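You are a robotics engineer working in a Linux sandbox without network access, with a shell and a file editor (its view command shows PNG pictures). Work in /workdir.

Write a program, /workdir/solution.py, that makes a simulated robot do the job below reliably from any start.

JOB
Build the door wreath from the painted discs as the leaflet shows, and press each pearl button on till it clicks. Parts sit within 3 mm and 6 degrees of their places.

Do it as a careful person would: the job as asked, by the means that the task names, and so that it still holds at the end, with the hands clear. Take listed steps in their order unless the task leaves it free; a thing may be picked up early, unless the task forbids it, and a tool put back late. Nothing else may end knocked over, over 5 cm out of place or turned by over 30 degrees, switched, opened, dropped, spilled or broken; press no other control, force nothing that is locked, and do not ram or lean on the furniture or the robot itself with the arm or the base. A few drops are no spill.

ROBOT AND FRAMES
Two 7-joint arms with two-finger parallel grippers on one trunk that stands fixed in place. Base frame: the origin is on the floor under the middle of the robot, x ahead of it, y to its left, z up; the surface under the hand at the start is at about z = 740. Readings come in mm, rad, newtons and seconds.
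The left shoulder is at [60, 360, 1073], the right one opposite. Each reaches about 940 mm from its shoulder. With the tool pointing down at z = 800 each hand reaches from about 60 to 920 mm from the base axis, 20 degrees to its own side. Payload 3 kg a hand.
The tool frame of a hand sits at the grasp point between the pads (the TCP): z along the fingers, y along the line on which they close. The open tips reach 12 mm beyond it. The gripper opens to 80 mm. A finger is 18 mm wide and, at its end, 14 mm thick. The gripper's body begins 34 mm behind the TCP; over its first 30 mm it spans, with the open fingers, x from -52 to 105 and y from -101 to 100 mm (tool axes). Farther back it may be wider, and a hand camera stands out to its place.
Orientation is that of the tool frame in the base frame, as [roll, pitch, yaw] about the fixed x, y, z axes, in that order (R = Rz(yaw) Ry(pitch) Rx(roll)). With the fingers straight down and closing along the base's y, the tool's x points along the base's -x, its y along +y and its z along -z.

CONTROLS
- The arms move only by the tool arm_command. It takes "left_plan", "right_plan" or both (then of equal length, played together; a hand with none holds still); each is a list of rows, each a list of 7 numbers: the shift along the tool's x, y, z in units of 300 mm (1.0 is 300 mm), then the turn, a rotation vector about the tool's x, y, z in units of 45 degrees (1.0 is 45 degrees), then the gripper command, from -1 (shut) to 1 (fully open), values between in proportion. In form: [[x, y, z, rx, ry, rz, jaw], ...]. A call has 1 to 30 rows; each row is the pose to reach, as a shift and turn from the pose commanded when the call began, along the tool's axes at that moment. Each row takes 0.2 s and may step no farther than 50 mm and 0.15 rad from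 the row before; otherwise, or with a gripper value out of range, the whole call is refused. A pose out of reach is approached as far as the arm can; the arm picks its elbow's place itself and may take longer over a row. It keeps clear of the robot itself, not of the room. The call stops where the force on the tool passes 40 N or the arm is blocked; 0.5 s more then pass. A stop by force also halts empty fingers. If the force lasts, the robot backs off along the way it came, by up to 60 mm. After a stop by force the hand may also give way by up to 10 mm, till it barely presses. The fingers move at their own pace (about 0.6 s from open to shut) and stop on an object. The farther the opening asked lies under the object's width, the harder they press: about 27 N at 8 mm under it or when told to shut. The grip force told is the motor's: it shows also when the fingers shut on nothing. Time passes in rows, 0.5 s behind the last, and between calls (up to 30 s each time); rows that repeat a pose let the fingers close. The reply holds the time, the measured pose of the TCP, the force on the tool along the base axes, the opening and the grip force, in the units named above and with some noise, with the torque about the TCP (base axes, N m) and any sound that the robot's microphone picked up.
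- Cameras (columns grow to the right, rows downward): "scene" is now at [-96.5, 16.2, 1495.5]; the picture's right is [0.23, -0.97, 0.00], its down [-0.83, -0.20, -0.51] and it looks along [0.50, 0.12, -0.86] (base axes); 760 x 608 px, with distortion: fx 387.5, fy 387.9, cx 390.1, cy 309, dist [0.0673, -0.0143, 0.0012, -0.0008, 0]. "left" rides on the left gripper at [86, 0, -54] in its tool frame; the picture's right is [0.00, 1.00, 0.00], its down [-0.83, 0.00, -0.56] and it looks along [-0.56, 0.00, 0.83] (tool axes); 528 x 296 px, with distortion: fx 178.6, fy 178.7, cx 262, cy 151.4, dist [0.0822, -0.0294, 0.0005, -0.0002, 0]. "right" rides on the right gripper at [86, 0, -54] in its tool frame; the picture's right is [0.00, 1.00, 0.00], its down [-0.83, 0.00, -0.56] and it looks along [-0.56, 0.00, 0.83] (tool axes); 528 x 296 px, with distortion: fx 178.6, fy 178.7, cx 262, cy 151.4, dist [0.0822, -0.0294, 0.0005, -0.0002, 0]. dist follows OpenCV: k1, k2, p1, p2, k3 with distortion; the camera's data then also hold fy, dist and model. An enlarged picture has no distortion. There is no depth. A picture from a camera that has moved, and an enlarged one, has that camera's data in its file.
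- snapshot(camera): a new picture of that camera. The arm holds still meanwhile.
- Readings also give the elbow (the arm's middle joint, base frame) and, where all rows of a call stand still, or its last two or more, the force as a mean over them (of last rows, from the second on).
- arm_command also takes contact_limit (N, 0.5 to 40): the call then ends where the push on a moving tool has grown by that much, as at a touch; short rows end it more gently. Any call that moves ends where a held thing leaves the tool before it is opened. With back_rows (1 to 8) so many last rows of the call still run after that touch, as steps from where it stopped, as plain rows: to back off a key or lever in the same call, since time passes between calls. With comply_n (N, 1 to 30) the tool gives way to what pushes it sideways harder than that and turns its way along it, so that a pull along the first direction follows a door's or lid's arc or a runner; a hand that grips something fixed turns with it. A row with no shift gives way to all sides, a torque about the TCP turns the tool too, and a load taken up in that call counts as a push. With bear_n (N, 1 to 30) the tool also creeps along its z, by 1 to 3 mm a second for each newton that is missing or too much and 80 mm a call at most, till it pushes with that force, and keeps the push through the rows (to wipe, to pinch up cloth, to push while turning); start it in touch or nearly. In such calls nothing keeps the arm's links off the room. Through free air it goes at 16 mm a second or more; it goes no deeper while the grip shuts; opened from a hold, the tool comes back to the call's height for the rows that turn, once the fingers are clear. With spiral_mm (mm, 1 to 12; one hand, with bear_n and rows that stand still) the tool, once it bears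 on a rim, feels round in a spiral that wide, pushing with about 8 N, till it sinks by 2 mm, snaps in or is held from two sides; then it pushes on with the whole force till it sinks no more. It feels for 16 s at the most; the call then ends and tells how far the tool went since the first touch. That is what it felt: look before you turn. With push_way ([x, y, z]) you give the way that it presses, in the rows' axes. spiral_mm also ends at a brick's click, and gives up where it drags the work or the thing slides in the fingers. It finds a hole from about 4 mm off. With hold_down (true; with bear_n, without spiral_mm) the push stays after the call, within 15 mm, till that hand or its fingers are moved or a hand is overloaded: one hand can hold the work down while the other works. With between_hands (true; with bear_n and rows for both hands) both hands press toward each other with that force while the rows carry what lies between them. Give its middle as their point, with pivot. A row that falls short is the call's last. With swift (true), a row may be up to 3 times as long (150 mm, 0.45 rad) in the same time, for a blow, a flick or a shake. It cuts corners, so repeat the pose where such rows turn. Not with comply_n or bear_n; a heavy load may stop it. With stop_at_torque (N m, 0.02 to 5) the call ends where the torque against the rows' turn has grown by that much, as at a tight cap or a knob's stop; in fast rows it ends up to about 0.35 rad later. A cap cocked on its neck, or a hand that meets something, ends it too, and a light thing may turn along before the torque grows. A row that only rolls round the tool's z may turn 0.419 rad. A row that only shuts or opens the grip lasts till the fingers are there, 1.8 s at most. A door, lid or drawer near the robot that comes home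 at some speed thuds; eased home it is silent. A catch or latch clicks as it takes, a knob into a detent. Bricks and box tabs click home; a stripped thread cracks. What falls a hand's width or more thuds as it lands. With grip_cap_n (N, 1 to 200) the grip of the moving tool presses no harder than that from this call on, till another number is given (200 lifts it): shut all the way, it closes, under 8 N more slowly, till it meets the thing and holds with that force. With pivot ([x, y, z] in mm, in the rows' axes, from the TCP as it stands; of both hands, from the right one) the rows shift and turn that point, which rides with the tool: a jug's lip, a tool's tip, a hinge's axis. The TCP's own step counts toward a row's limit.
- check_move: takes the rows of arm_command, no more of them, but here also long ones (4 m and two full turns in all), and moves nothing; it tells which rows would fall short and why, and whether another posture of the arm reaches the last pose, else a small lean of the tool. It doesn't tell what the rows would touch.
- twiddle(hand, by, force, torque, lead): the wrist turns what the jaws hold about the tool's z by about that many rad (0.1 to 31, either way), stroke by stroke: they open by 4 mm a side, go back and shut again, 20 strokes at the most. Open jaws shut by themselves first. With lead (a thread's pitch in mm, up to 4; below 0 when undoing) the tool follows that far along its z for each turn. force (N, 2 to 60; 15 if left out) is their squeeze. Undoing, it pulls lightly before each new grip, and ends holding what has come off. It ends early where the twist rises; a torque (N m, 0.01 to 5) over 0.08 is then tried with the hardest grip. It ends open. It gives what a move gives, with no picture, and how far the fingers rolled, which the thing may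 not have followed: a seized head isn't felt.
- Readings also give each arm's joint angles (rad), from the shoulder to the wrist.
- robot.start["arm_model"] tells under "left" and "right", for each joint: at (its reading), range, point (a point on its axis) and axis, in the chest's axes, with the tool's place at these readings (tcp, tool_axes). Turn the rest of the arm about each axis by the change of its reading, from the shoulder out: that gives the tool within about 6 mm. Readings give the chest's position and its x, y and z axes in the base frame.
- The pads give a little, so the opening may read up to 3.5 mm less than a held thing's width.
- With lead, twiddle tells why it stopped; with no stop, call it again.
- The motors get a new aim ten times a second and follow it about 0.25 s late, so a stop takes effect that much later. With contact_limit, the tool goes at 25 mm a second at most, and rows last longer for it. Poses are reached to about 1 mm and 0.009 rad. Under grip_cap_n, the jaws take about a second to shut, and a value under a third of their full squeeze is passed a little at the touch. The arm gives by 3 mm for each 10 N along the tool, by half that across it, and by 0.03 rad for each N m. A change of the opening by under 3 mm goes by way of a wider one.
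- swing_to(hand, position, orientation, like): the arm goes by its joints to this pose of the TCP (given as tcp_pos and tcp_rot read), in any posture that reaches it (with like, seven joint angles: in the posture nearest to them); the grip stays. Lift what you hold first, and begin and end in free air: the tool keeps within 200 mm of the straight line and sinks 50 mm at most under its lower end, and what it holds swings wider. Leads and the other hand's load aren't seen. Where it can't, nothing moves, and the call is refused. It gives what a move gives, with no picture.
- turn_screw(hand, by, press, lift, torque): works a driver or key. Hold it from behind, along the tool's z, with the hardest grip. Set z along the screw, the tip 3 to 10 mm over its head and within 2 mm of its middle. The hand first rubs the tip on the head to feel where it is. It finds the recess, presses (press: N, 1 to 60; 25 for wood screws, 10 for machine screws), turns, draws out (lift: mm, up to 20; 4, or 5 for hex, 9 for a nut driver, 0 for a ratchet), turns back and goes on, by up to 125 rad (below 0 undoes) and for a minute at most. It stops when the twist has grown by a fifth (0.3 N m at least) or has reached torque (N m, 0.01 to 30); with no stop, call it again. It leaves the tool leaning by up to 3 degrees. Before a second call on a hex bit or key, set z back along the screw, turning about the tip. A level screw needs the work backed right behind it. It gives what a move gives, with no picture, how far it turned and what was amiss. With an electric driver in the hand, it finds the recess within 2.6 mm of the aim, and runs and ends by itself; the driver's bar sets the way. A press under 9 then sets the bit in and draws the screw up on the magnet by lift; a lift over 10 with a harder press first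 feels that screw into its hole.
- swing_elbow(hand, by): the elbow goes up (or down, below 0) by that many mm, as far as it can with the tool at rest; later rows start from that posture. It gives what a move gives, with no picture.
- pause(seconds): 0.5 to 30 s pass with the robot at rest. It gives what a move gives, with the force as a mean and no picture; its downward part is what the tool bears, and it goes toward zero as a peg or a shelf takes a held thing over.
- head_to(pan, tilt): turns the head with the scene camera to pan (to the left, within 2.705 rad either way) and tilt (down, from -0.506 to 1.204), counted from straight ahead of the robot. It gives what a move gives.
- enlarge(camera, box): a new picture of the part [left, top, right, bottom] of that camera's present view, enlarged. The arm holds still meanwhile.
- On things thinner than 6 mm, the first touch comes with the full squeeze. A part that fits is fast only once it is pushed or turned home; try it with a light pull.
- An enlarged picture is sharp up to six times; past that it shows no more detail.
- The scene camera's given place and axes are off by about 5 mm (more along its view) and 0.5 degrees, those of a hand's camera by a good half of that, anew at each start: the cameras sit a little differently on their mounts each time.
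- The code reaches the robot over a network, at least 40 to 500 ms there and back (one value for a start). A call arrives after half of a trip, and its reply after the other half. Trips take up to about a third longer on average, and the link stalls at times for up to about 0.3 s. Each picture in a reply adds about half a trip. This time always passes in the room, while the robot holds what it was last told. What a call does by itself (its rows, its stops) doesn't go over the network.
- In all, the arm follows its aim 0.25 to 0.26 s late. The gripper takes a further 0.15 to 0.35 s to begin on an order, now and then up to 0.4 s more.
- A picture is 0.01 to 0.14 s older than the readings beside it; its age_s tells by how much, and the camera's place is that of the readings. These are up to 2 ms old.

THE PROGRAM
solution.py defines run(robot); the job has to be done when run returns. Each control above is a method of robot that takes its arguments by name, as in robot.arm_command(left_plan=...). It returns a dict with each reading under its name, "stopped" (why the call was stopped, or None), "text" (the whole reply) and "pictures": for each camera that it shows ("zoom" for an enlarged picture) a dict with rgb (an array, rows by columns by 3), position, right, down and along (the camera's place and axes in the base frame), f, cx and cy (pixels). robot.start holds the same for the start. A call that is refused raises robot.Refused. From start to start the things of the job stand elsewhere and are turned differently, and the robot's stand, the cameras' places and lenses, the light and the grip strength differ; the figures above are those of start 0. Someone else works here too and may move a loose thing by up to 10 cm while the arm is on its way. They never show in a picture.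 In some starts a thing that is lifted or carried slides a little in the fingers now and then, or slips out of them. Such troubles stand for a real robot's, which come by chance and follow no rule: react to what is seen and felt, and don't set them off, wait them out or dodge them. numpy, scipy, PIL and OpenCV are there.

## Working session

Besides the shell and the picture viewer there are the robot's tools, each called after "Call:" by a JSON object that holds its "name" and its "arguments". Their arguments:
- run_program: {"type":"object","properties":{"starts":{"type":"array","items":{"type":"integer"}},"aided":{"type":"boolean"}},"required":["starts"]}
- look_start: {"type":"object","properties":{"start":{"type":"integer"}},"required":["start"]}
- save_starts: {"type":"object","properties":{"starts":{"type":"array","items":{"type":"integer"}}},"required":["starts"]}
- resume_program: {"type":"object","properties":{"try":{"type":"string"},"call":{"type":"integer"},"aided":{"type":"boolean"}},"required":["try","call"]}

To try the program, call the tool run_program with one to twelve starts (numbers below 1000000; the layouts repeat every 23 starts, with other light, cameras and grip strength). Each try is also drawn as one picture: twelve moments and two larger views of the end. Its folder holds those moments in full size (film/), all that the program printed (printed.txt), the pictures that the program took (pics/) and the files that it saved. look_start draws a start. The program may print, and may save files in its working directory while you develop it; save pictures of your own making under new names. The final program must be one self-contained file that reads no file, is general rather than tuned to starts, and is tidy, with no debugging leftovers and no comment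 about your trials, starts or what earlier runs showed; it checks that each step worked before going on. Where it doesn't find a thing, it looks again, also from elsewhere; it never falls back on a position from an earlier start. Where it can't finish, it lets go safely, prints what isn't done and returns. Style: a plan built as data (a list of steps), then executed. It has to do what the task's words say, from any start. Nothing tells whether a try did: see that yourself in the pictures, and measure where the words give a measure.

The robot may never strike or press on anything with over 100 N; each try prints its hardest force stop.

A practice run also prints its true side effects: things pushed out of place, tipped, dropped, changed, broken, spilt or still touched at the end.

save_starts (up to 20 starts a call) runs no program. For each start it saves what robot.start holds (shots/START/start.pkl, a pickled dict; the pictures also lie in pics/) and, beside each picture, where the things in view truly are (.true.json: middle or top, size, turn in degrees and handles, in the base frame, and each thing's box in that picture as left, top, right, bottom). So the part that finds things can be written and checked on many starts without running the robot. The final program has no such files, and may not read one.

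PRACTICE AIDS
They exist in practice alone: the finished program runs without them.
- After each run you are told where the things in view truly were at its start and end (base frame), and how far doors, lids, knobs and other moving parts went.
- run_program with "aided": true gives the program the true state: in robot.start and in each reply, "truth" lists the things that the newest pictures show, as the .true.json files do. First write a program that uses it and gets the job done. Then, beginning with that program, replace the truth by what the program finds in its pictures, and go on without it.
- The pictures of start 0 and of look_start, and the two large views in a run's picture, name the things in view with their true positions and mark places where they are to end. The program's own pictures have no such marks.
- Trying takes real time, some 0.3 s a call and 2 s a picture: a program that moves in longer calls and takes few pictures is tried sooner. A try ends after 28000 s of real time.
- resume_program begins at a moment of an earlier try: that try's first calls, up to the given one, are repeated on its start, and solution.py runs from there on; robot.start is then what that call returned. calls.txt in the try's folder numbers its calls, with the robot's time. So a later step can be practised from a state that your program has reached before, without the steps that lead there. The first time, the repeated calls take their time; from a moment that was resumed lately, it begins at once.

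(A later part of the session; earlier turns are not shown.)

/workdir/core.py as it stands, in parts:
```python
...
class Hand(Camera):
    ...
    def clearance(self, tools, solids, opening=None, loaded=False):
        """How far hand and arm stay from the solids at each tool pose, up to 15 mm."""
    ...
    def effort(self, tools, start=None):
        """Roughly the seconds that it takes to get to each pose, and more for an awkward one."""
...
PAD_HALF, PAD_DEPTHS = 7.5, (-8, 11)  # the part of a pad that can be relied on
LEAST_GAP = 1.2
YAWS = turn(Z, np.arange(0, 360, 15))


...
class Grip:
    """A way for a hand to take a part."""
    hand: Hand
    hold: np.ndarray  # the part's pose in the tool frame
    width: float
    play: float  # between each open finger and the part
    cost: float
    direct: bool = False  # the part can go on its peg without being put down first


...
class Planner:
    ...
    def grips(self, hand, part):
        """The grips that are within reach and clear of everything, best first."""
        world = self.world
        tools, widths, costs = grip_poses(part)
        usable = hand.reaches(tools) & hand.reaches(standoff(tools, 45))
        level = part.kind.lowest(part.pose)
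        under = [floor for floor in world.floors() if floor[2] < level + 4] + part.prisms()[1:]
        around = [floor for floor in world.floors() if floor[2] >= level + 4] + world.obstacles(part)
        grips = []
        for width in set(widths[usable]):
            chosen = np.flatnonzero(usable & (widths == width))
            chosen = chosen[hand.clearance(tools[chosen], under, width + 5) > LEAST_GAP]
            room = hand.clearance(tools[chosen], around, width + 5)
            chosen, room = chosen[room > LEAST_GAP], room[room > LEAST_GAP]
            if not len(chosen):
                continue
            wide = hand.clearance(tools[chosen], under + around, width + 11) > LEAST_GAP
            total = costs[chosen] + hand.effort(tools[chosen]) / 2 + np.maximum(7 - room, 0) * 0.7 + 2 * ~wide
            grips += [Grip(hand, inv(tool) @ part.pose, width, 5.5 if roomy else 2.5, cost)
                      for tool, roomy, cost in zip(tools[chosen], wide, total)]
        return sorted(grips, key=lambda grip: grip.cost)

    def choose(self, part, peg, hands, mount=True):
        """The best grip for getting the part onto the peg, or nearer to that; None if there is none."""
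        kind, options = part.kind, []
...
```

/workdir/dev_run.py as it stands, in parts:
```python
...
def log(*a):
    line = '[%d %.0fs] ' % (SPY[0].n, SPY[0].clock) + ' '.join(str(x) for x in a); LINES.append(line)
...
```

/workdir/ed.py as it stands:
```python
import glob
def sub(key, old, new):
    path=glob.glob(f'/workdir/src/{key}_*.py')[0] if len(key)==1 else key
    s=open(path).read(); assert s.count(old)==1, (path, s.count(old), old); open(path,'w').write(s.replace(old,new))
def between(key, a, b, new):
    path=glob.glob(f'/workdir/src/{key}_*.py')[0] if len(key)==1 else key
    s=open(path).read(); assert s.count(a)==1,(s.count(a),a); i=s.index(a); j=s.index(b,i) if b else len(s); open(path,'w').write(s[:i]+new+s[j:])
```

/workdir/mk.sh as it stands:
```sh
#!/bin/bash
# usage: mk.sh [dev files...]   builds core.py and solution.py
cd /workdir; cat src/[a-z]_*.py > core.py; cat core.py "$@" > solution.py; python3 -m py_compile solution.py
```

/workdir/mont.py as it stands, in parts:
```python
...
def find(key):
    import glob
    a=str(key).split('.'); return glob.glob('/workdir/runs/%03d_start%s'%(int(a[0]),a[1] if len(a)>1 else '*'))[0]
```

```bash
cd /workdir && python3 - <<'E'
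from ed import *
between('h','        for width in set(widths[usable]):','        return sorted(grips','''        for width in set(widths[usable]):
            chosen = np.flatnonzero(usable & (widths == width))
            chosen = chosen[hand.clearance(tools[chosen], under, width + 5) > LEAST_GAP]
            room = hand.clearance(tools[chosen], around, width + 2 * PLAYS[-1])
            chosen, room = chosen[room > 0], room[room > 0]
            if not len(chosen):
                continue
            plays = np.full(len(chosen), PLAYS[-1])
            for play in PLAYS[-2::-1]:
                plays[hand.clearance(tools[chosen], under + around, width + 2 * play) > LEAST_GAP] = play
            total = (costs[chosen] + hand.effort(tools[chosen]) / 2 + np.maximum(8 - room, 0) * 0.7
                     + np.maximum(2 - room, 0) * 4 + 10 / plays - 10 / PLAYS[0])
            grips += [Grip(hand, inv(tool) @ part.pose, width, play, cost)
                      for tool, play, cost in zip(tools[chosen], plays, total)]
''')
sub('h','LEAST_GAP = 1.2\n','LEAST_GAP = 1.2\nPLAYS = (5.5, 2.5, 1.5)  # between each open finger and the part; the wider the better\n')
sub('h','    play: float  # between each open finger and the part\n','    play: float\n')
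E
./mk.sh dev_run.py && python3 t6.py | cut -c1-150 | head -40
```

```text
short spacer [606. 346. 746.] tilt 0 left True 19.6 21.8 1.5 [608.2 344.7 758.4 -28.4  -3.5  -6.1] 0.8s
short spacer [309.  431.  755.2] tilt 0 right True 8.4 21.8 5.5 [307.8 428.9 764.9 -12.6  12.1  -7. ] 0.7s
short spacer [428.  725.  750.9] tilt 90 left False 71.1 12.0 5.5 [428.  725.  760.9  45.2  -0.   -0. ] 0.1s
   put [668.  655.  760.9  49.1   0.   -0. ] tilt 90 2500 0.3s
short spacer [662.2 656.6 750.9] tilt 90 left False 51.2 21.8 5.5 [655.2 658.4 756.  -41.6  -7.2 -27. ] 0.3s
   put [669.8 651.8 756.  -85.6  44.2  25.5] tilt 11 312 0.1s
short spacer [668.6 654.  746. ] tilt 0 left True 2.7 21.8 5.5 [668.6 654.  754.  -40.8   0.   -0. ] 0.8s
red disc [559.  570.  756.2] tilt 0 left True 2.7 26.8 5.5 [559.  570.  764.9 -22.8   0.   -0. ] 1.0s
pink disc [456.  440.  756.2] tilt 0 left True 2.2 26.8 5.5 [456.  440.  764.9 -11.4   0.   -0. ] 1.0s
violet disc [353.  570.  756.2] tilt 0 left True 3.2 26.8 5.5 [353.  570.  764.9 -35.6   0.   -0. ] 0.7s
tall spacer [ 336. -337.  754.] tilt 0 left True 4.1 21.8 5.5 [ 336.  -337.   766.    68.4    0.    -0. ] 2.2s
tall spacer [ 456.  -193.   763.2] tilt 0 left True 2.2 21.8 5.5 [ 456.  -193.   775.2   54.4    0.    -0. ] 5.1s
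tall spacer [349.   25.  750.9] tilt 90 left False 58.0 21.8 5.5 [349.   25.3 756.5 -40.8  42.   -0. ] 0.6s
   put [ 681.6 -164.7  757.4  -34.8  -31.9   -8.5] tilt 15 234 0.1s
tall spacer [ 682.1 -166.5  754. ] tilt 0 right True 2.6 21.8 5.5 [ 682.1 -166.5  764.    -2.3    0.    -0. ] 3.5s
white disc [ 559.  -190.   756.2] tilt 0 right True 1.9 26.8 5.5 [ 559.  -190.   764.9  -18.8    0.    -0. ] 2.0s
blue disc [456.  -60.  756.2] tilt 0 right True 2.2 26.8 5.5 [456.  -60.  764.9 -37.1   0.   -0. ] 2.4s
yellow disc [ 353.  -190.   756.2] tilt 0 left True 2.1 26.8 5.5 [ 353.  -190.   764.9  -43.     0.    -0. ] 1.8s
pearl button [573. 709. 748.] tilt 0 left True 6.6 18 5.5 [571.5 712.7 754.   77.9   0.   -0. ] 0.5s
pearl button [304.  -58.  757.2] tilt 0 right True 2.9 18 5.5 [304.  -58.  763.2 -51.1   0.   -0. ] 1.7s
pearl button [270. 306. 748.] tilt 0 right True 2.2 18 5.5 [270. 306. 754.  10.   0.  -0.] 1.3s
pearl button [350. 715. 748.] tilt 180 left False 79.5 18 5.5 [351.4 712.5 757.5  69.6  18.2  10.5] 0.5s
   put [400.1 542.8 764.6  46.7 -49.3  13.2] tilt 108 665 0.2s
pearl button [400.  542.3 758.2] tilt 90 left False 57.4 18 5.5 [401.1 541.6 767.8  46.   15.5   3.5] 0.3s
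   put [402.3 542.5 764.7  31.9 -44.2  25.5] tilt 25 527 0.2s
pearl button [399.7 537.9 757.2] tilt 0 left True 2.8 18 5.5 [399.7 537.9 763.2  47.4   0.   -0. ] 0.7s
pearl button [275.  20. 749.] tilt 90 right False 71.2 16 5.5 [275.   20.  759.   59.5   0.   -0. ] 0.3s
   put [398.3 -49.  768.1  32.4  -5.8   1.6] tilt 90 2274 0.3s
pearl button [390.3 -47.9 758.2] tilt 90 left False 54.5 18 5.5 [ 395.4  -49.3  766.1 -144.3    5.4   20.3] 0.7s
   put [393.6 -84.4 766.4 -81.9  38.2 -38.2] tilt 15 559 0.2s
pearl button [396.5 -81.5 757.2] tilt 0 left True 2.1 18 5.5 [ 396.5  -81.5  763.2 -142.3    0.    -0. ] 1.8s
pearl button [ 395. -335.  749.] tilt 90 left False 53.8 18 5.5 [ 394.1 -329.8  756.9  -15.8  -20.7   -3.6] 0.4s
   put [ 394.9 -175.4  766.4  -62.    46.8  -27. ] tilt 15 347 0.1s
pearl button [ 397.  -171.8  757.2] tilt 0 left True 1.9 18 5.5 [ 397.  -171.8  763.2  -32.4    0.    -0. ] 1.6s
butterfly [577.  -60.  758.1] tilt 0 left True 1.9 20.9 5.5 [577.  -60.  767.7  31.6   0.   -0. ] 1.6s
bow [566.  440.  758.1] tilt 0 left True 7.5 20.9 5.5 [568.4 440.  769.4  -8.9   0.   14. ] 0.8s
```

Call:
{"name": "run_program", "arguments": {"starts": [0,1,2,3,4,5,6,7], "aided": true}}

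```text
start 0: the program ran to its end; ended at 1208 s after 795 calls; force stops 0; side effects: none; picture: runs/012_start0/film.png
truly, at the start (base frame, mm): wreath ring middle [448.0, 190.0, 772.0], turned -90.0 degrees; short spacer middle [606.0, 346.0, 746.0], turned -2.0 degrees; violet flower disc middle [353.0, 570.0, 756.0], turned -90.0 degrees; tall spacer middle [336.0, -337.0, 754.0], turned 70.0 degrees; yellow flower disc middle [353.0, -190.0, 756.0], turned -40.0 degrees; short spacer middle [309.0, 431.0, 755.0], turned -113.0 degrees; pink flower disc middle [456.0, 440.0, 756.0], turned 10.0 degrees; tall spacer middle [456.0, -193.0, 763.0], turned -90.0 degrees; blue flower disc middle [456.0, -60.0, 756.0], turned 60.0 degrees; red flower disc middle [559.0, 570.0, 756.0], turned 110.0 degrees; tall spacer middle [349.0, 25.0, 750.0], turned 2.0 degrees; white flower disc middle [559.0, -190.0, 756.0], turned 160.0 degrees; wooden bow middle [566.0, 440.0, 758.0], turned -90.0 degrees; wooden butterfly middle [577.0, -60.0, 758.0], turned -90.0 degrees; pearl button middle [573.0, 709.0, 748.0], turned -127.0 degrees; pearl button middle [304.0, -58.0, 757.0], turned 147.0 degrees
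truly, at the end (base frame, mm): wreath ring middle [447.0, 187.0, 772.0], turned -90.0 degrees; short spacer middle [362.0, 240.0, 760.0], turned -141.0 degrees; violet flower disc middle [447.0, 93.0, 773.0], turned 178.0 degrees; yellow flower disc middle [532.0, 141.0, 789.0], turned -27.0 degrees; pink flower disc middle [532.0, 239.0, 773.0], turned -51.0 degrees; blue flower disc middle [448.0, 289.0, 789.0], turned 15.0 degrees; red flower disc middle [363.0, 240.0, 773.0], turned 64.0 degrees; white flower disc middle [363.0, 143.0, 789.0], turned 132.0 degrees; wooden bow middle [301.0, 192.0, 799.0], turned -90.0 degrees; wooden butterfly middle [519.0, 71.0, 799.0], turned -90.0 degrees; pearl button middle [532.0, 142.0, 805.0], turned 97.0 degrees; pearl button middle [363.0, 240.0, 789.0], turned 109.0 degrees; pearl button middle [448.0, 289.0, 805.0], turned -135.0 degrees; pearl button middle [362.0, 142.0, 805.0], turned -54.0 degrees; pearl button middle [447.0, 93.0, 789.0], turned 120.0 degrees; pearl button middle [532.0, 240.0, 789.0], turned -94.0 degrees
[395 645s] >>> picture 6, pearl button at 150 degrees from the hanger: it found no way there; nothing moved
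[420 674s] >>> picture 6, pearl button at 150 degrees from the hanger: it found no way there; nothing moved
[445 703s] >>> picture 6, pearl button at 150 degrees from the hanger: it found no way there; nothing moved
[560 864s] >>> picture 6, pearl button at 30 degrees from the hanger: it found no way there; nothing moved
[588 895s] >>> picture 6, pearl button at 30 degrees from the hanger: it found no way there; nothing moved
END calls 790 pics 324 robot 1208s real 1283s cpu 186s done 20

start 1: the program ran to its end; ended at 1140 s after 690 calls; force stops 0; side effects: none; picture: runs/012_start1/film.png
truly, at the start (base frame, mm): wreath ring middle [548.0, 140.0, 772.0], turned -90.0 degrees; short spacer middle [476.0, 631.0, 746.0], turned -85.0 degrees; violet flower disc middle [453.0, 520.0, 756.0], turned -90.0 degrees; tall spacer middle [362.0, -83.0, 750.0], turned -91.0 degrees; yellow flower disc middle [420.0, -312.0, 756.0], turned 166.0 degrees; short spacer middle [365.0, 285.0, 746.0], turned -42.0 degrees; pink flower disc middle [556.0, 390.0, 756.0], turned 10.0 degrees; tall spacer middle [621.0, -238.0, 763.0], turned -26.0 degrees; blue flower disc middle [555.0, -119.0, 756.0], turned 61.0 degrees; short spacer middle [600.0, 634.0, 746.0], turned 110.0 degrees; red flower disc middle [811.0, 534.0, 747.0], turned -77.0 degrees; tall spacer middle [526.0, -375.0, 754.0], turned -34.0 degrees; white flower disc middle [736.0, -320.0, 754.0], turned -9.0 degrees; wooden bow middle [692.0, 330.0, 758.0], turned -76.0 degrees; wooden butterfly middle [699.0, -137.0, 758.0], turned 3.0 degrees; pearl button middle [543.0, 636.0, 749.0], turned 172.0 degrees
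truly, at the end (base frame, mm): wreath ring middle [544.0, 137.0, 772.0], turned -90.0 degrees; violet flower disc middle [544.0, 43.0, 773.0], turned -164.0 degrees; tall spacer middle [629.0, 92.0, 768.0], turned -77.0 degrees; yellow flower disc middle [629.0, 92.0, 789.0], turned 118.0 degrees; pink flower disc middle [629.0, 190.0, 773.0], turned 24.0 degrees; tall spacer middle [460.0, 93.0, 768.0], turned -54.0 degrees; blue flower disc middle [545.0, 240.0, 789.0], turned 105.0 degrees; red flower disc middle [460.0, 190.0, 773.0], turned -36.0 degrees; tall spacer middle [544.0, 239.0, 768.0], turned 29.0 degrees; white flower disc middle [460.0, 93.0, 789.0], turned 114.0 degrees; wooden bow middle [398.0, 142.0, 799.0], turned -90.0 degrees; wooden butterfly middle [616.0, 21.0, 799.0], turned -89.0 degrees; pearl button middle [629.0, 92.0, 805.0], turned -135.0 degrees; pearl button middle [545.0, 239.0, 805.0], turned 147.0 degrees; pearl button middle [544.0, 43.0, 789.0], turned -73.0 degrees; pearl button middle [629.0, 190.0, 789.0], turned 119.0 degrees
[307 488s] >>> picture 4, tall spacer at -30 degrees from the hanger: the left hand did not arrive: stopped in row 20 (left hand): the held thing left the tool; the commanded pose is now the measured one
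[629 1034s] >>> picture 7, butterfly at -60 degrees from the hanger: the right hand found no way
END calls 690 pics 229 robot 1140s real 1129s cpu 140s done 20

start 2: the program ran to its end; ended at 1119 s after 732 calls; force stops 0; side effects: none; picture: runs/012_start2/film.png
truly, at the start (base frame, mm): wreath ring middle [521.0, 189.0, 772.0], turned -91.0 degrees; short spacer middle [366.0, 472.0, 755.0], turned 117.0 degrees; violet flower disc middle [364.0, 618.0, 756.0], turned 51.0 degrees; tall spacer middle [497.0, -227.0, 763.0], turned 129.0 degrees; yellow flower disc middle [360.0, -259.0, 756.0], turned -54.0 degrees; short spacer middle [729.0, 477.0, 746.0], turned -176.0 degrees; pink flower disc middle [506.0, 431.0, 756.0], turned 10.0 degrees; tall spacer middle [489.0, -358.0, 754.0], turned 4.0 degrees; blue flower disc middle [503.0, -64.0, 756.0], turned 61.0 degrees; short spacer middle [347.0, 358.0, 752.0], turned -8.0 degrees; red flower disc middle [667.0, 626.0, 756.0], turned 58.0 degrees; tall spacer middle [340.0, -104.0, 763.0], turned 24.0 degrees; white flower disc middle [608.0, -192.0, 756.0], turned 161.0 degrees; wooden bow middle [616.0, 432.0, 758.0], turned -90.0 degrees; wooden butterfly middle [623.0, -62.0, 758.0], turned -89.0 degrees; pearl button middle [617.0, 369.0, 757.0], turned 137.0 degrees
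truly, at the end (base frame, mm): wreath ring middle [526.0, 180.0, 772.0], turned -89.0 degrees; violet flower disc middle [527.0, 86.0, 773.0], turned -100.0 degrees; tall spacer middle [525.0, 282.0, 768.0], turned -134.0 degrees; yellow flower disc middle [611.0, 136.0, 789.0], turned -52.0 degrees; short spacer middle [441.0, 232.0, 760.0], turned 138.0 degrees; pink flower disc middle [610.0, 235.0, 773.0], turned -50.0 degrees; blue flower disc middle [524.0, 282.0, 789.0], turned -119.0 degrees; red flower disc middle [440.0, 232.0, 773.0], turned -5.0 degrees; white flower disc middle [442.0, 134.0, 789.0], turned -112.0 degrees; wooden bow middle [381.0, 182.0, 799.0], turned -90.0 degrees; wooden butterfly middle [600.0, 66.0, 799.0], turned -89.0 degrees; pearl button middle [440.0, 232.0, 789.0], turned 153.0 degrees; pearl button middle [442.0, 134.0, 805.0], turned -41.0 degrees; pearl button middle [612.0, 137.0, 805.0], turned 82.0 degrees; pearl button middle [524.0, 282.0, 805.0], turned -177.0 degrees; pearl button middle [610.0, 235.0, 789.0], turned -173.0 degrees
[88 92s] >>> picture 2, short spacer at 150 degrees from the hanger: the short spacer has moved
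[439 635s] >>> picture 5, blue disc at 90 degrees from the hanger: the right hand did not arrive: the arm fell short
[441 637s] >>> picture 5, blue disc at 90 degrees from the hanger: the right hand did not arrive: the arm fell short
END calls 732 pics 257 robot 1119s real 1189s cpu 171s done 20

start 3: the program ran to its end; ended at 897 s after 591 calls; force stops 0; side effects: none; picture: runs/012_start3/film.png
truly, at the start (base frame, mm): wreath ring middle [598.0, 90.0, 772.0], turned -90.0 degrees; short spacer middle [576.0, 579.0, 746.0], turned -122.0 degrees; violet flower disc middle [503.0, 470.0, 756.0], turned -90.0 degrees; tall spacer middle [640.0, -435.0, 754.0], turned -46.0 degrees; yellow flower disc middle [501.0, -334.0, 756.0], turned -111.0 degrees; short spacer middle [434.0, 251.0, 746.0], turned 13.0 degrees; pink flower disc middle [606.0, 340.0, 756.0], turned 10.0 degrees; tall spacer middle [453.0, -196.0, 763.0], turned -105.0 degrees; blue flower disc middle [605.0, -139.0, 756.0], turned 60.0 degrees; short spacer middle [803.0, 331.0, 746.0], turned 170.0 degrees; red flower disc middle [709.0, 470.0, 756.0], turned 110.0 degrees; tall spacer middle [645.0, -368.0, 754.0], turned -16.0 degrees; white flower disc middle [776.0, -315.0, 756.0], turned -1.0 degrees; wooden bow middle [716.0, 340.0, 758.0], turned -90.0 degrees; wooden butterfly middle [725.0, -138.0, 758.0], turned -90.0 degrees; pearl button middle [639.0, 594.0, 748.0], turned -18.0 degrees
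truly, at the end (base frame, mm): wreath ring middle [600.0, 82.0, 772.0], turned -90.0 degrees; short spacer middle [601.0, -11.0, 760.0], turned 120.0 degrees; violet flower disc middle [601.0, -11.0, 773.0], turned 136.0 degrees; tall spacer middle [685.0, 39.0, 768.0], turned -31.0 degrees; yellow flower disc middle [685.0, 39.0, 789.0], turned -21.0 degrees; pink flower disc middle [685.0, 136.0, 773.0], turned -35.0 degrees; blue flower disc middle [600.0, 184.0, 789.0], turned 43.0 degrees; short spacer middle [515.0, 135.0, 760.0], turned 90.0 degrees; red flower disc middle [515.0, 135.0, 773.0], turned 18.0 degrees; tall spacer middle [600.0, 185.0, 768.0], turned 128.0 degrees; white flower disc middle [516.0, 37.0, 789.0], turned 106.0 degrees; wooden bow middle [454.0, 85.0, 799.0], turned -89.0 degrees; wooden butterfly middle [673.0, -32.0, 799.0], turned -90.0 degrees; pearl button middle [685.0, 38.0, 805.0], turned -167.0 degrees; pearl button middle [516.0, 37.0, 805.0], turned -57.0 degrees; pearl button middle [601.0, -11.0, 789.0], turned 84.0 degrees
END calls 591 pics 198 robot 897s real 987s cpu 111s done 20

start 4: the program ran to its end; ended at 285 s after 185 calls; force stops 0; side effects: none; picture: runs/012_start4/film.png
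truly, at the start (base frame, mm): wreath ring middle [548.0, 290.0, 772.0], turned -90.0 degrees; short spacer middle [608.0, 779.0, 746.0], turned -122.0 degrees; violet flower disc middle [418.0, 749.0, 754.0], turned 38.0 degrees; tall spacer middle [556.0, -231.0, 754.0], turned 68.0 degrees; yellow flower disc middle [453.0, -90.0, 756.0], turned -40.0 degrees; short spacer middle [435.0, 560.0, 755.0], turned 18.0 degrees; pink flower disc middle [556.0, 540.0, 756.0], turned 10.0 degrees; tall spacer middle [694.0, -69.0, 763.0], turned 89.0 degrees; blue flower disc middle [556.0, 40.0, 756.0], turned 60.0 degrees; short spacer middle [716.0, 459.0, 746.0], turned 170.0 degrees; red flower disc middle [659.0, 670.0, 756.0], turned 110.0 degrees; tall spacer middle [390.0, 128.0, 754.0], turned 84.0 degrees; white flower disc middle [713.0, -197.0, 752.0], turned 0.0 degrees; wooden bow middle [666.0, 540.0, 758.0], turned -90.0 degrees; wooden butterfly middle [726.0, 24.0, 757.0], turned 155.0 degrees; pearl button middle [421.0, 445.0, 748.0], turned 79.0 degrees
truly, at the end (base frame, mm): wreath ring middle [548.0, 290.0, 772.0], turned -90.0 degrees; short spacer middle [608.0, 779.0, 746.0], turned -122.0 degrees; tall spacer middle [556.0, -231.0, 754.0], turned 68.0 degrees; yellow flower disc middle [453.0, -90.0, 756.0], turned -40.0 degrees; short spacer middle [435.0, 560.0, 755.0], turned 18.0 degrees; pink flower disc middle [556.0, 540.0, 756.0], turned 10.0 degrees; tall spacer middle [694.0, -69.0, 763.0], turned 89.0 degrees; blue flower disc middle [556.0, 40.0, 756.0], turned 60.0 degrees; short spacer middle [716.0, 459.0, 746.0], turned 170.0 degrees; red flower disc middle [659.0, 670.0, 756.0], turned 110.0 degrees; tall spacer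 middle [390.0, 128.0, 754.0], turned 84.0 degrees; white flower disc middle [713.0, -197.0, 752.0], turned 0.0 degrees; wooden bow middle [666.0, 540.0, 758.0], turned -90.0 degrees; wooden butterfly middle [726.0, 24.0, 757.0], turned 155.0 degrees; pearl button middle [421.0, 445.0, 748.0], turned 79.0 degrees; pearl button middle [441.0, -3.0, 757.0], turned -90.0 degrees
[113 182s] >>> picture 2, short spacer at 150 degrees from the hanger: something keeps the fingers from the short spacer
[159 254s] >>> picture 2, short spacer at 150 degrees from the hanger: something keeps the fingers from the short spacer
[165 258s] >>> picture 2, short spacer at 150 degrees from the hanger: the bench does not look as expected
[170 258s] >>> picture 2, short spacer at 150 degrees from the hanger: the bench does not look as expected
[175 258s] >>> picture 2, short spacer at 150 degrees from the hanger: the bench does not look as expected
[180 258s] >>> picture 2, short spacer at 150 degrees from the hanger: the bench does not look as expected
[185 258s] >>> picture 2, short spacer at 150 degrees from the hanger: the bench does not look as expected
END calls 185 pics 132 robot 258s real 323s cpu 57s done 0

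start 5: the program ran to its end; ended at 1072 s after 725 calls; force stops 0; side effects: none; picture: runs/012_start5/film.png
truly, at the start (base frame, mm): wreath ring middle [548.0, 240.0, 772.0], turned -90.0 degrees; short spacer middle [620.0, 667.0, 755.0], turned -179.0 degrees; violet flower disc middle [453.0, 620.0, 756.0], turned -90.0 degrees; tall spacer middle [753.0, -6.0, 754.0], turned -50.0 degrees; yellow flower disc middle [436.0, -130.0, 756.0], turned -43.0 degrees; short spacer middle [604.0, 723.0, 746.0], turned 89.0 degrees; pink flower disc middle [556.0, 490.0, 756.0], turned 10.0 degrees; tall spacer middle [539.0, -138.0, 763.0], turned -93.0 degrees; blue flower disc middle [545.0, -5.0, 756.0], turned 57.0 degrees; short spacer middle [402.0, 433.0, 755.0], turned -103.0 degrees; red flower disc middle [726.0, 688.0, 755.0], turned -25.0 degrees; tall spacer middle [558.0, -273.0, 754.0], turned -111.0 degrees; white flower disc middle [709.0, -193.0, 755.0], turned -122.0 degrees; wooden bow middle [666.0, 490.0, 758.0], turned -90.0 degrees; wooden butterfly middle [665.0, -10.0, 758.0], turned -93.0 degrees; pearl button middle [370.0, 372.0, 748.0], turned -175.0 degrees
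truly, at the end (base frame, mm): wreath ring middle [549.0, 240.0, 772.0], turned -89.0 degrees; short spacer middle [633.0, 295.0, 760.0], turned 93.0 degrees; violet flower disc middle [551.0, 146.0, 773.0], turned -120.0 degrees; tall spacer middle [548.0, 342.0, 768.0], turned 15.0 degrees; yellow flower disc middle [635.0, 197.0, 789.0], turned -73.0 degrees; short spacer middle [551.0, 146.0, 760.0], turned -34.0 degrees; pink flower disc middle [634.0, 294.0, 773.0], turned -50.0 degrees; tall spacer middle [466.0, 194.0, 768.0], turned -114.0 degrees; blue flower disc middle [548.0, 342.0, 789.0], turned 105.0 degrees; short spacer middle [464.0, 291.0, 760.0], turned -91.0 degrees; red flower disc middle [464.0, 291.0, 773.0], turned -136.0 degrees; tall spacer middle [635.0, 196.0, 768.0], turned -69.0 degrees; white flower disc middle [465.0, 194.0, 789.0], turned 4.0 degrees; wooden bow middle [404.0, 242.0, 799.0], turned -89.0 degrees; wooden butterfly middle [623.0, 126.0, 799.0], turned -88.0 degrees; pearl button middle [464.0, 292.0, 789.0], turned -168.0 degrees
[34 37s] >>> picture 2, short spacer at 150 degrees from the hanger: the left camera's looks at the blue disc disagree
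[289 380s] >>> picture 4, tall spacer at -150 degrees from the hanger: the fingers did not close well on the tall spacer
[408 583s] >>> picture 5, white disc at -150 degrees from the hanger: the pearl button is not where it was seen
END calls 725 pics 269 robot 1072s real 1161s cpu 155s done 20

start 6: the program ran to its end; ended at 1041 s after 659 calls; force stops 0; side effects: none; picture: runs/012_start6/film.png
truly, at the start (base frame, mm): wreath ring middle [501.0, 133.0, 772.0], turned -90.0 degrees; short spacer middle [422.0, 617.0, 746.0], turned -3.0 degrees; violet flower disc middle [403.0, 520.0, 756.0], turned -90.0 degrees; tall spacer middle [506.0, -287.0, 763.0], turned -90.0 degrees; yellow flower disc middle [362.0, -320.0, 754.0], turned 48.0 degrees; short spacer middle [310.0, 447.0, 746.0], turned -57.0 degrees; pink flower disc middle [506.0, 390.0, 756.0], turned 10.0 degrees; tall spacer middle [318.0, -109.0, 754.0], turned 131.0 degrees; blue flower disc middle [506.0, -110.0, 756.0], turned 60.0 degrees; short spacer middle [597.0, 623.0, 746.0], turned -112.0 degrees; red flower disc middle [754.0, 544.0, 747.0], turned 26.0 degrees; tall spacer middle [608.0, -358.0, 754.0], turned 3.0 degrees; white flower disc middle [609.0, -240.0, 756.0], turned 160.0 degrees; wooden bow middle [616.0, 390.0, 758.0], turned -90.0 degrees; wooden butterfly middle [627.0, -110.0, 758.0], turned -90.0 degrees; pearl button middle [530.0, 597.0, 748.0], turned -10.0 degrees
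truly, at the end (base frame, mm): wreath ring middle [497.0, 137.0, 772.0], turned -92.0 degrees; violet flower disc middle [493.0, 44.0, 773.0], turned -62.0 degrees; tall spacer middle [502.0, 239.0, 768.0], turned -151.0 degrees; yellow flower disc middle [580.0, 89.0, 789.0], turned 17.0 degrees; pink flower disc middle [585.0, 187.0, 773.0], turned -53.0 degrees; blue flower disc middle [502.0, 240.0, 789.0], turned 82.0 degrees; short spacer middle [494.0, 44.0, 760.0], turned 98.0 degrees; red flower disc middle [414.0, 194.0, 773.0], turned 59.0 degrees; tall spacer middle [580.0, 89.0, 768.0], turned -31.0 degrees; white flower disc middle [410.0, 96.0, 789.0], turned -122.0 degrees; wooden bow middle [351.0, 148.0, 799.0], turned -92.0 degrees; wooden butterfly middle [564.0, 20.0, 799.0], turned -93.0 degrees; pearl button middle [580.0, 89.0, 805.0], turned 68.0 degrees; pearl button middle [493.0, 44.0, 789.0], turned -110.0 degrees; pearl button middle [501.0, 239.0, 805.0], turned 104.0 degrees; pearl button middle [414.0, 194.0, 789.0], turned -92.0 degrees
[277 433s] >>> picture 4, tall spacer at -30 degrees from the hanger: no tall spacer can be gripped
[536 862s] >>> picture 6, pearl button at -30 degrees from the hanger: the pearl button is not where it was seen
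[562 898s] >>> picture 6, pearl button at -30 degrees from the hanger: the pearl button is not where it was seen
END calls 659 pics 254 robot 1041s real 1122s cpu 164s done 20

start 7: the program ran to its end; ended at 1173 s after 718 calls; force stops 0; side effects: none; picture: runs/012_start7/film.png
truly, at the start (base frame, mm): wreath ring middle [438.0, 264.0, 772.0], turned -89.0 degrees; short spacer middle [568.0, 576.0, 755.0], turned -56.0 degrees; tall spacer middle [484.0, -201.0, 763.0], turned 171.0 degrees; yellow flower disc middle [313.0, -199.0, 756.0], turned -93.0 degrees; short spacer middle [681.0, 557.0, 746.0], turned -160.0 degrees; pink flower disc middle [456.0, 490.0, 756.0], turned 10.0 degrees; tall spacer middle [533.0, -150.0, 763.0], turned 110.0 degrees; blue flower disc middle [456.0, -10.0, 756.0], turned 60.0 degrees; short spacer middle [297.0, 456.0, 755.0], turned -100.0 degrees; red flower disc middle [598.0, 679.0, 756.0], turned -10.0 degrees; tall spacer middle [313.0, -2.0, 763.0], turned 22.0 degrees; white flower disc middle [665.0, -163.0, 752.0], turned 179.0 degrees; wooden bow middle [566.0, 490.0, 758.0], turned -90.0 degrees; wooden butterfly middle [577.0, -10.0, 758.0], turned -90.0 degrees; pearl button middle [493.0, -142.0, 757.0], turned -89.0 degrees; pearl button middle [493.0, 662.0, 757.0], turned -70.0 degrees
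truly, at the end (base frame, mm): wreath ring middle [434.0, 260.0, 772.0], turned -89.0 degrees; short spacer middle [518.0, 314.0, 760.0], turned -115.0 degrees; violet flower disc middle [436.0, 167.0, 773.0], turned -179.0 degrees; yellow flower disc middle [520.0, 217.0, 789.0], turned -122.0 degrees; short spacer middle [436.0, 166.0, 760.0], turned 104.0 degrees; pink flower disc middle [518.0, 314.0, 773.0], turned 12.0 degrees; tall spacer middle [433.0, 363.0, 768.0], turned 156.0 degrees; blue flower disc middle [433.0, 362.0, 789.0], turned 75.0 degrees; red flower disc middle [348.0, 313.0, 773.0], turned 6.0 degrees; white flower disc middle [350.0, 215.0, 789.0], turned 136.0 degrees; wooden bow middle [566.0, 490.0, 758.0], turned -90.0 degrees; wooden butterfly middle [577.0, -10.0, 758.0], turned -90.0 degrees; pearl button middle [518.0, 315.0, 789.0], turned 133.0 degrees; pearl button middle [435.0, 167.0, 789.0], turned -14.0 degrees; pearl button middle [350.0, 215.0, 805.0], turned -145.0 degrees; pearl button middle [349.0, 312.0, 789.0], turned -108.0 degrees
[500 817s] >>> picture 6, pearl button at 90 degrees from the hanger: the pearl button is not where it was seen
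[547 883s] >>> picture 6, pearl button at -30 degrees from the hanger: the pearl button is not where it was seen
[573 920s] >>> picture 6, pearl button at -30 degrees from the hanger: the pearl button is not where it was seen
END calls 718 pics 268 robot 1173s real 1209s cpu 172s done 17
```

View /workdir/runs/012_start0/film.png

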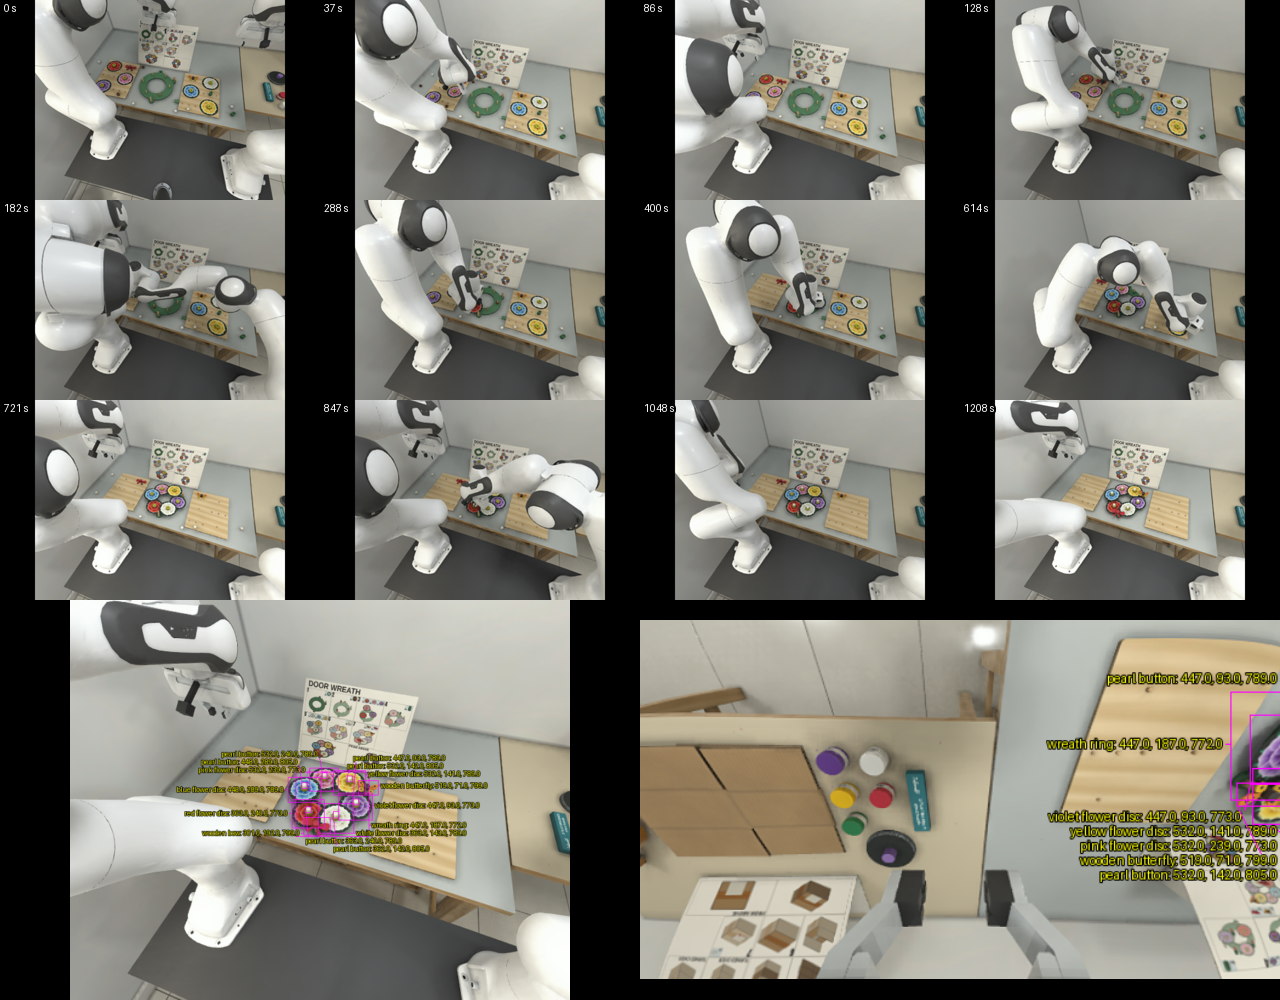

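```bash
cd /workdir && cat > lg.sh <<'E'
#!/bin/bash
# lg.sh RUN.START first last [extra exclude]
d=$(printf "runs/%03d_start%s" ${1%.*} ${1#*.})
awk -v a=$2 -v b=$3 '{n=substr($1,2)+0} n>=a && n<=b' $d/log.txt | grep -v -E "${4:-sightings|hue|fixture|calibrate|find_ring}" | cut -c1-190
E
chmod +x lg.sh; ./lg.sh 12.4 60 185 'sightings|hue|calibrate'; ./lg.sh 12.7 475 720 | grep -v -E 'touch|confirm|check_|track|seat_gap|slide_on|HEARD'
```

```text
[66 113s]    find_ring  [547.8 295.6 740. ] yaw 0.1 fit 0.77
[66 113s]    fixture  [546.3 286.2 740. ] yaw 0.1 fit 0.77
[66 113s]    fixture  [741.5 290.9 740. ] yaw 0.4 fit 0.56
[69 113s]    fixture  [556.3 608.3 740. ] yaw 0.2 fit 0.55
[69 113s]    fixture  [555.3 -24.6 740. ] yaw 0.1 fit 0.78
[107 161s]    survey missing [] (22.7 cpu)
[107 161s]    choose short spacer at [717.3 462.2 746. ] tilt 0: left direct True cost 28.9 width 21.8 play 1.5 tool [716.8 462.6 758.6 -46.4 -12.8 -16.7] (0.7 cpu)
[109 169s]    measure short spacer left 1 [716.2 459.9 746. ] tilt 0 fit 0.73 TRUE short spacer err [ 0.2  0.9 -0. ] tilt 0
[109 169s]    choose short spacer at [716.2 459.9 746. ] tilt 0: left direct True cost 27.3 width 21.8 play 1.5 tool [714.7 461.3 758.5 126.2 -19.8 -19.8] (0.5 cpu)
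[111 177s]    confirm short spacer moved [-0.5  0.4  0. ] turn 0.0 fit 0.66
[113 182s]    touch left 3.4 off [0.8 0.4 3.4] limit 6 force [0.8, 0.7, 0.6] (0.0 cpu)
[113 182s] >>> picture 2, short spacer at 150 degrees from the hanger: something keeps the fingers from the short spacer
[113 182s] survey 
[116 187s]    find_ring  [547.9 295.6 740. ] yaw 0.1 fit 0.77
[116 187s]    fixture  [546.3 286.2 740. ] yaw 0.1 fit 0.84
[116 187s]    fixture  [741.4 292.  740. ] yaw 0.8 fit 0.58
[119 187s]    fixture  [554.9 608.6 740. ] yaw 0.3 fit 0.71
[119 187s]    fixture  [555.3 -24.6 740. ] yaw 0.1 fit 0.79
[149 187s]    survey missing [] (18.3 cpu)
[149 187s]    choose short spacer at [717.5 462.4 746. ] tilt 0: None (0.5 cpu)
[151 234s]    measure short spacer left 1 [716.3 459.6 746. ] tilt 0 fit 0.69 TRUE short spacer err [ 0.3  0.6 -0. ] tilt 0
[153 239s]    measure short spacer left 2 [716.3 459.8 746. ] tilt 0 fit 0.70 TRUE short spacer err [ 0.3  0.8 -0. ] tilt 0
[153 239s]    choose short spacer at [716.3 459.8 746. ] tilt 0: left direct True cost 27.9 width 21.8 play 1.5 tool [715.8 460.1 758.6 -46.2 -12.8 -16.7] (0.7 cpu)
[155 244s]    measure short spacer left 1 [716.4 460.  746. ] tilt 0 fit 0.72 TRUE short spacer err [ 0.4  1.  -0. ] tilt 0
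[155 244s]    choose short spacer at [716.4 460.  746. ] tilt 0: left direct True cost 28.3 width 21.8 play 1.5 tool [716.  460.3 758.6 -46.2 -12.8 -16.7] (0.5 cpu)
[157 250s]    confirm short spacer moved [-0.2  0.1  0. ] turn 0.0 fit 0.72
[159 254s]    touch left 5.0 off [-0.2  0.2  5. ] limit 6 force [-0.2, -0.5, 0.7] (0.0 cpu)
[159 254s] >>> picture 2, short spacer at 150 degrees from the hanger: something keeps the fingers from the short spacer
[159 254s] survey 
[162 258s]    find_ring  [547.8 295.5 740. ] yaw 0.1 fit 0.74
[162 258s]    fixture  [546.2 286.2 740. ] yaw 0.1 fit 0.72
[162 258s]    fixture  [741.2 291.  740. ] yaw 0.3 fit 0.56
[165 258s]    fixture  [571.7 491.1 740. ] yaw -0.1 fit 0.21
[165 258s] >>> picture 2, short spacer at 150 degrees from the hanger: the bench does not look as expected
[165 258s] survey 
[167 258s]    find_ring  [547.8 295.5 740. ] yaw 0.1 fit 0.75
[167 258s]    fixture  [546.3 286.2 740. ] yaw 0.1 fit 0.71
[167 258s]    fixture  [741.5 290.9 740. ] yaw 0.4 fit 0.56
[170 258s]    fixture  [571.8 491.3 740.1] yaw -0.1 fit 0.21
[170 258s] >>> picture 2, short spacer at 150 degrees from the hanger: the bench does not look as expected
[170 258s] survey 
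[172 258s]    find_ring  [547.8 295.5 740. ] yaw 0.1 fit 0.75
[172 258s]    fixture  [546.2 286.1 740. ] yaw 0.1 fit 0.71
[172 258s]    fixture  [741.4 291.  740. ] yaw 0.4 fit 0.56
[175 258s]    fixture  [571.7 491.2 740.1] yaw -0.1 fit 0.21
[175 258s] >>> picture 2, short spacer at 150 degrees from the hanger: the bench does not look as expected
[175 258s] survey 
[177 258s]    find_ring  [547.8 295.5 740. ] yaw 0.1 fit 0.74
[177 258s]    fixture  [546.2 286.1 740. ] yaw 0.1 fit 0.72
[177 258s]    fixture  [741.2 291.4 740. ] yaw 0.2 fit 0.56
[180 258s]    fixture  [571.7 492.2 740.1] yaw -0.1 fit 0.20
[180 258s] >>> picture 2, short spacer at 150 degrees from the hanger: the bench does not look as expected
[180 258s] survey 
[182 258s]    find_ring  [547.8 295.5 740. ] yaw 0.1 fit 0.75
[182 258s]    fixture  [546.2 286.1 740. ] yaw 0.1 fit 0.71
[182 258s]    fixture  [741.5 291.  739.9] yaw 0.4 fit 0.56
[185 258s]    fixture  [571.8 491.5 740.1] yaw -0.2 fit 0.21
[185 258s] >>> picture 2, short spacer at 150 degrees from the hanger: the bench does not look as expected
[185 258s] >>> NOT DONE: picture 2, short spacer at 150 degrees from the hanger
[185 258s] >>> NOT DONE: picture 2, short spacer at 30 degrees from the hanger
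[185 258s] >>> NOT DONE: picture 2, short spacer at -90 degrees from the hanger
[185 258s] >>> NOT DONE: picture 3, red disc at 150 degrees from the hanger
[185 258s] >>> NOT DONE: picture 3, pink disc at 30 degrees from the hanger
[185 258s] >>> NOT DONE: picture 3, violet disc at -90 degrees from the hanger
[185 258s] >>> NOT DONE: picture 4, tall spacer at -150 degrees from the hanger
[185 258s] >>> NOT DONE: picture 4, tall spacer at 90 degrees from the hanger
[185 258s] >>> NOT DONE: picture 4, tall spacer at -30 degrees from the hanger
[185 258s] >>> NOT DONE: picture 5, white disc at -150 degrees from the hanger
[185 258s] >>> NOT DONE: picture 5, blue disc at 90 degrees from the hanger
[185 258s] >>> NOT DONE: picture 5, yellow disc at -30 degrees from the hanger
[185 258s] >>> NOT DONE: picture 6, pearl button at 150 degrees from the hanger
[185 258s] >>> NOT DONE: picture 6, pearl button at 30 degrees from the hanger
[185 258s] >>> NOT DONE: picture 6, pearl button at -90 degrees from the hanger
[185 258s] >>> NOT DONE: picture 6, pearl button at -150 degrees from the hanger
[185 258s] >>> NOT DONE: picture 6, pearl button at 90 degrees from the hanger
[185 258s] >>> NOT DONE: picture 6, pearl button at -30 degrees from the hanger
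[185 258s] >>> NOT DONE: picture 7, butterfly at -60 degrees from the hanger
[185 258s] >>> NOT DONE: picture 7, bow at 180 degrees from the hanger
[475 773s]    measure pearl button left 2 [492.8 660.8 757.2] tilt 0 fit 0.63 TRUE pearl button err [-0.2 -1.2  0.2] tilt 0
[475 773s]    choose pearl button at [492.8 660.8 757.2] tilt 0: left direct True cost 14.9 width 18 play 5.5 tool [ 493.5  661.7  765.1 -162.3   -5.6    4.3] (0.6 cpu)
[477 778s]    measure pearl button left 1 [492.5 660.8 757.2] tilt 0 fit 0.80 TRUE pearl button err [-0.5 -1.2  0.2] tilt 0
[477 778s]    choose pearl button at [492.5 660.8 757.2] tilt 0: left direct True cost 14.8 width 18 play 5.5 tool [ 490.7  658.5  763.6 -162.2   -5.6    4.3] (0.4 cpu)
[484 789s]    pick width 17.4 held [ 3.2 -0.   6.7] lean 7 (0.1 cpu)
[496 807s] >>> done: picture 6, pearl button at -150 degrees from the hanger
[496 807s]    choose pearl button at [486.6 653.1 758.2] tilt 90: left direct False cost 59.5 width 18 play 5.5 tool [487.2 651.9 767.8  12.1  15.3  -4.1] (0.4 cpu)
[498 812s]    measure pearl button left 1 [473.3 664.4 758.2] tilt 90 fit 0.16 true?
[500 817s]    measure pearl button left 1 [500.9 639.2 758.2] tilt 90 fit 0.11 true?
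[500 817s] >>> picture 6, pearl button at 90 degrees from the hanger: the pearl button is not where it was seen
[500 817s] survey 
[519 821s]    survey missing [] (11.5 cpu)
[519 821s]    choose pearl button at [338.6 440.2 757.2] tilt 0: left direct True cost 7.4 width 18 play 5.5 tool [340.9 440.8 764.9  -1.1  -3.6  13.5] (0.7 cpu)
[521 840s]    measure pearl button left 1 [340.3 444.6 759.3] tilt 6 fit 0.84 true?
[523 847s]    measure pearl button left 2 [341.  445.  757.2] tilt 0 fit 0.59 true?
[523 847s]    choose pearl button at [341.  445.  757.2] tilt 0: left direct True cost 6.7 width 18 play 5.5 tool [ 341.6  447.3  764.9 -122.2  -13.5    3.6] (0.6 cpu)
[532 862s]    pick width 17.0 held [-0.4  0.   8.2] lean 14 (0.1 cpu)
[543 874s] >>> done: picture 6, pearl button at 90 degrees from the hanger
[543 874s]    choose pearl button at [536.3 424.5 760.6] tilt 63: left direct True cost 11.6 width 18 play 5.5 tool [536.2 425.8 765.4 -97.2 -28.   -0.3] (0.5 cpu)
[545 878s]    measure pearl button left 1 [549.7 436.4 759. ] tilt 115 fit 0.40 true?
[547 883s]    measure pearl button left 1 [547.  432.8 749.7] tilt 112 fit 0.38 true?
[547 883s] >>> picture 6, pearl button at -30 degrees from the hanger: the pearl button is not where it was seen
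[547 883s] survey 
[566 887s]    survey missing [] (14.1 cpu)
[566 887s]    choose pearl button at [552.5  47.1 758.2] tilt 90: right direct False cost 57.4 width 18 play 5.5 tool [552.5  44.4 767.1  49.7  28.   -0.5] (0.9 cpu)
[568 911s]    measure pearl button right 1 [565.6  33.5 764. ] tilt 147 fit 0.24 true?
[573 920s]    measure pearl button right 1 [556.1  43.4 759.3] tilt 118 fit 0.36 true?
[573 920s] >>> picture 6, pearl button at -30 degrees from the hanger: the pearl button is not where it was seen
[573 920s] survey 
[606 952s]    survey missing [] (13.8 cpu)
[606 952s]    choose pearl button at [316.4  85.6 748. ] tilt 180: left direct False cost 79.8 width 18 play 5.5 tool [318.1  81.4 756.6 -20.3  32.3  13.4] (4.0 cpu)
[611 966s]    measure pearl button left 1 [316.9  85.9 748. ] tilt 180 fit 0.88 true?
[613 971s]    measure pearl button left 2 [316.8  85.9 748. ] tilt 180 fit 0.77 true?
[613 971s]    choose pearl button at [316.8  85.9 748. ] tilt 180: left direct False cost 79.4 width 18 play 5.5 tool [316.8  81.3 756.6 -42.7  35.   -0. ] (2.1 cpu)
[620 985s]    pick width 17.5 held [-1.1 -0.   9.6] lean 145 (0.1 cpu)
[620 985s] put_down left
[624 996s]    put_down [398.1  -2.8 759.8] tool [ 403.5    0.7  802.1 -104.   -16.1   28.5] (0.2 cpu)
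[624 996s]    choose pearl button at [398.1  -2.8 759.8] tilt 112: left direct False cost 71.5 width 18 play 5.5 tool [ 399.7   -1.9  768.6 -103.5    0.     0. ] (1.4 cpu)
[626 1000s]    measure pearl button left 1 [400.9  -2.1 761.1] tilt 61 fit 0.86 true?
[628 1005s]    measure pearl button left 2 [400.2  -2.4 759.8] tilt 63 fit 0.76 true?
[628 1005s]    choose pearl button at [400.2  -2.4 759.8] tilt 63: left direct True cost 12.8 width 18 play 5.5 tool [401.9  -1.4 766.   76.2 -13.8  24.3] (0.3 cpu)
[635 1019s]    pick width 17.6 held [-1.1  0.   6. ] lean 35 (0.1 cpu)
[659 1050s] put_down left
[663 1060s]    put_down [415.6  12.3 757.2] tool [ 417.1   12.7  799.3 -119.7   -5.1   17.4] (0.4 cpu)
[663 1060s]    choose pearl button at [415.6  12.3 757.2] tilt 0: left direct True cost 1.6 width 18 play 5.5 tool [ 415.6   12.3  763.2 -120.6    0.    -0. ] (1.8 cpu)
[665 1064s]    measure pearl button left 1 [415.6  11.2 757.3] tilt 180 fit 0.86 true?
[667 1069s]    measure pearl button left 2 [416.3  11.5 757.3] tilt 180 fit 0.72 true?
[667 1069s]    choose pearl button at [416.3  11.5 757.3] tilt 180: left direct False cost 77.2 width 18 play 5.5 tool [420.   14.3 765.8 -98.7 -21.3  27.8] (1.7 cpu)
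[674 1084s]    pick width 17.0 held [ 0.9  0.  10.2] lean 145 (0.1 cpu)
[674 1084s] put_down left
[678 1095s]    put_down [398.1 -17.5 758.1] tool [394.4 -24.8 798.6 -70.8  44.5 -25.4] (0.3 cpu)
[678 1095s]    choose pearl button at [398.1 -17.5 758.1] tilt 94: left direct False cost 55.3 width 18 play 5.5 tool [400.7 -12.9 766.2 -72.2 -18.2  10.4] (1.1 cpu)
[680 1099s]    measure pearl button left 1 [396.6 -19.8 758.3] tilt 90 fit 0.87 true?
[682 1104s]    measure pearl button left 2 [396.9 -19.1 758.3] tilt 90 fit 0.67 true?
[682 1104s]    choose pearl button at [396.9 -19.1 758.3] tilt 90: left direct False cost 52.6 width 18 play 5.5 tool [400.3 -13.9 765.2 -75.3 -23.5  15.2] (0.5 cpu)
[689 1118s]    pick width 17.0 held [-2.1  0.   9.2] lean 62 (0.1 cpu)
[689 1118s] put_down left
[693 1129s]    put_down [396.9 -19.6 757.2] tool [394.6 -22.2 801.2 -71.1  44.1 -25.4] (0.3 cpu)
[693 1129s]    choose pearl button at [396.9 -19.6 757.2] tilt 0: left direct True cost 2.1 width 18 play 5.5 tool [396.9 -19.6 763.2 -71.6   0.   -0. ] (2.3 cpu)
[695 1134s]    measure pearl button left 1 [396.3 -22.9 757.3] tilt 0 fit 0.84 true?
[697 1139s]    measure pearl button left 2 [396.8 -21.8 757.3] tilt 0 fit 0.66 true?
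[697 1139s]    choose pearl button at [396.8 -21.8 757.3] tilt 0: left direct True cost 1.5 width 18 play 5.5 tool [396.8 -21.8 763.3  26.1   0.   -0. ] (1.1 cpu)
[704 1151s]    pick width 16.9 held [-0.1 -0.   6.4] lean 0 (0.1 cpu)
[718 1173s] >>> NOT DONE: picture 6, pearl button at -30 degrees from the hanger
[718 1173s] >>> NOT DONE: picture 7, butterfly at -60 degrees from the hanger
[718 1173s] >>> NOT DONE: picture 7, bow at 180 degrees from the hanger
```

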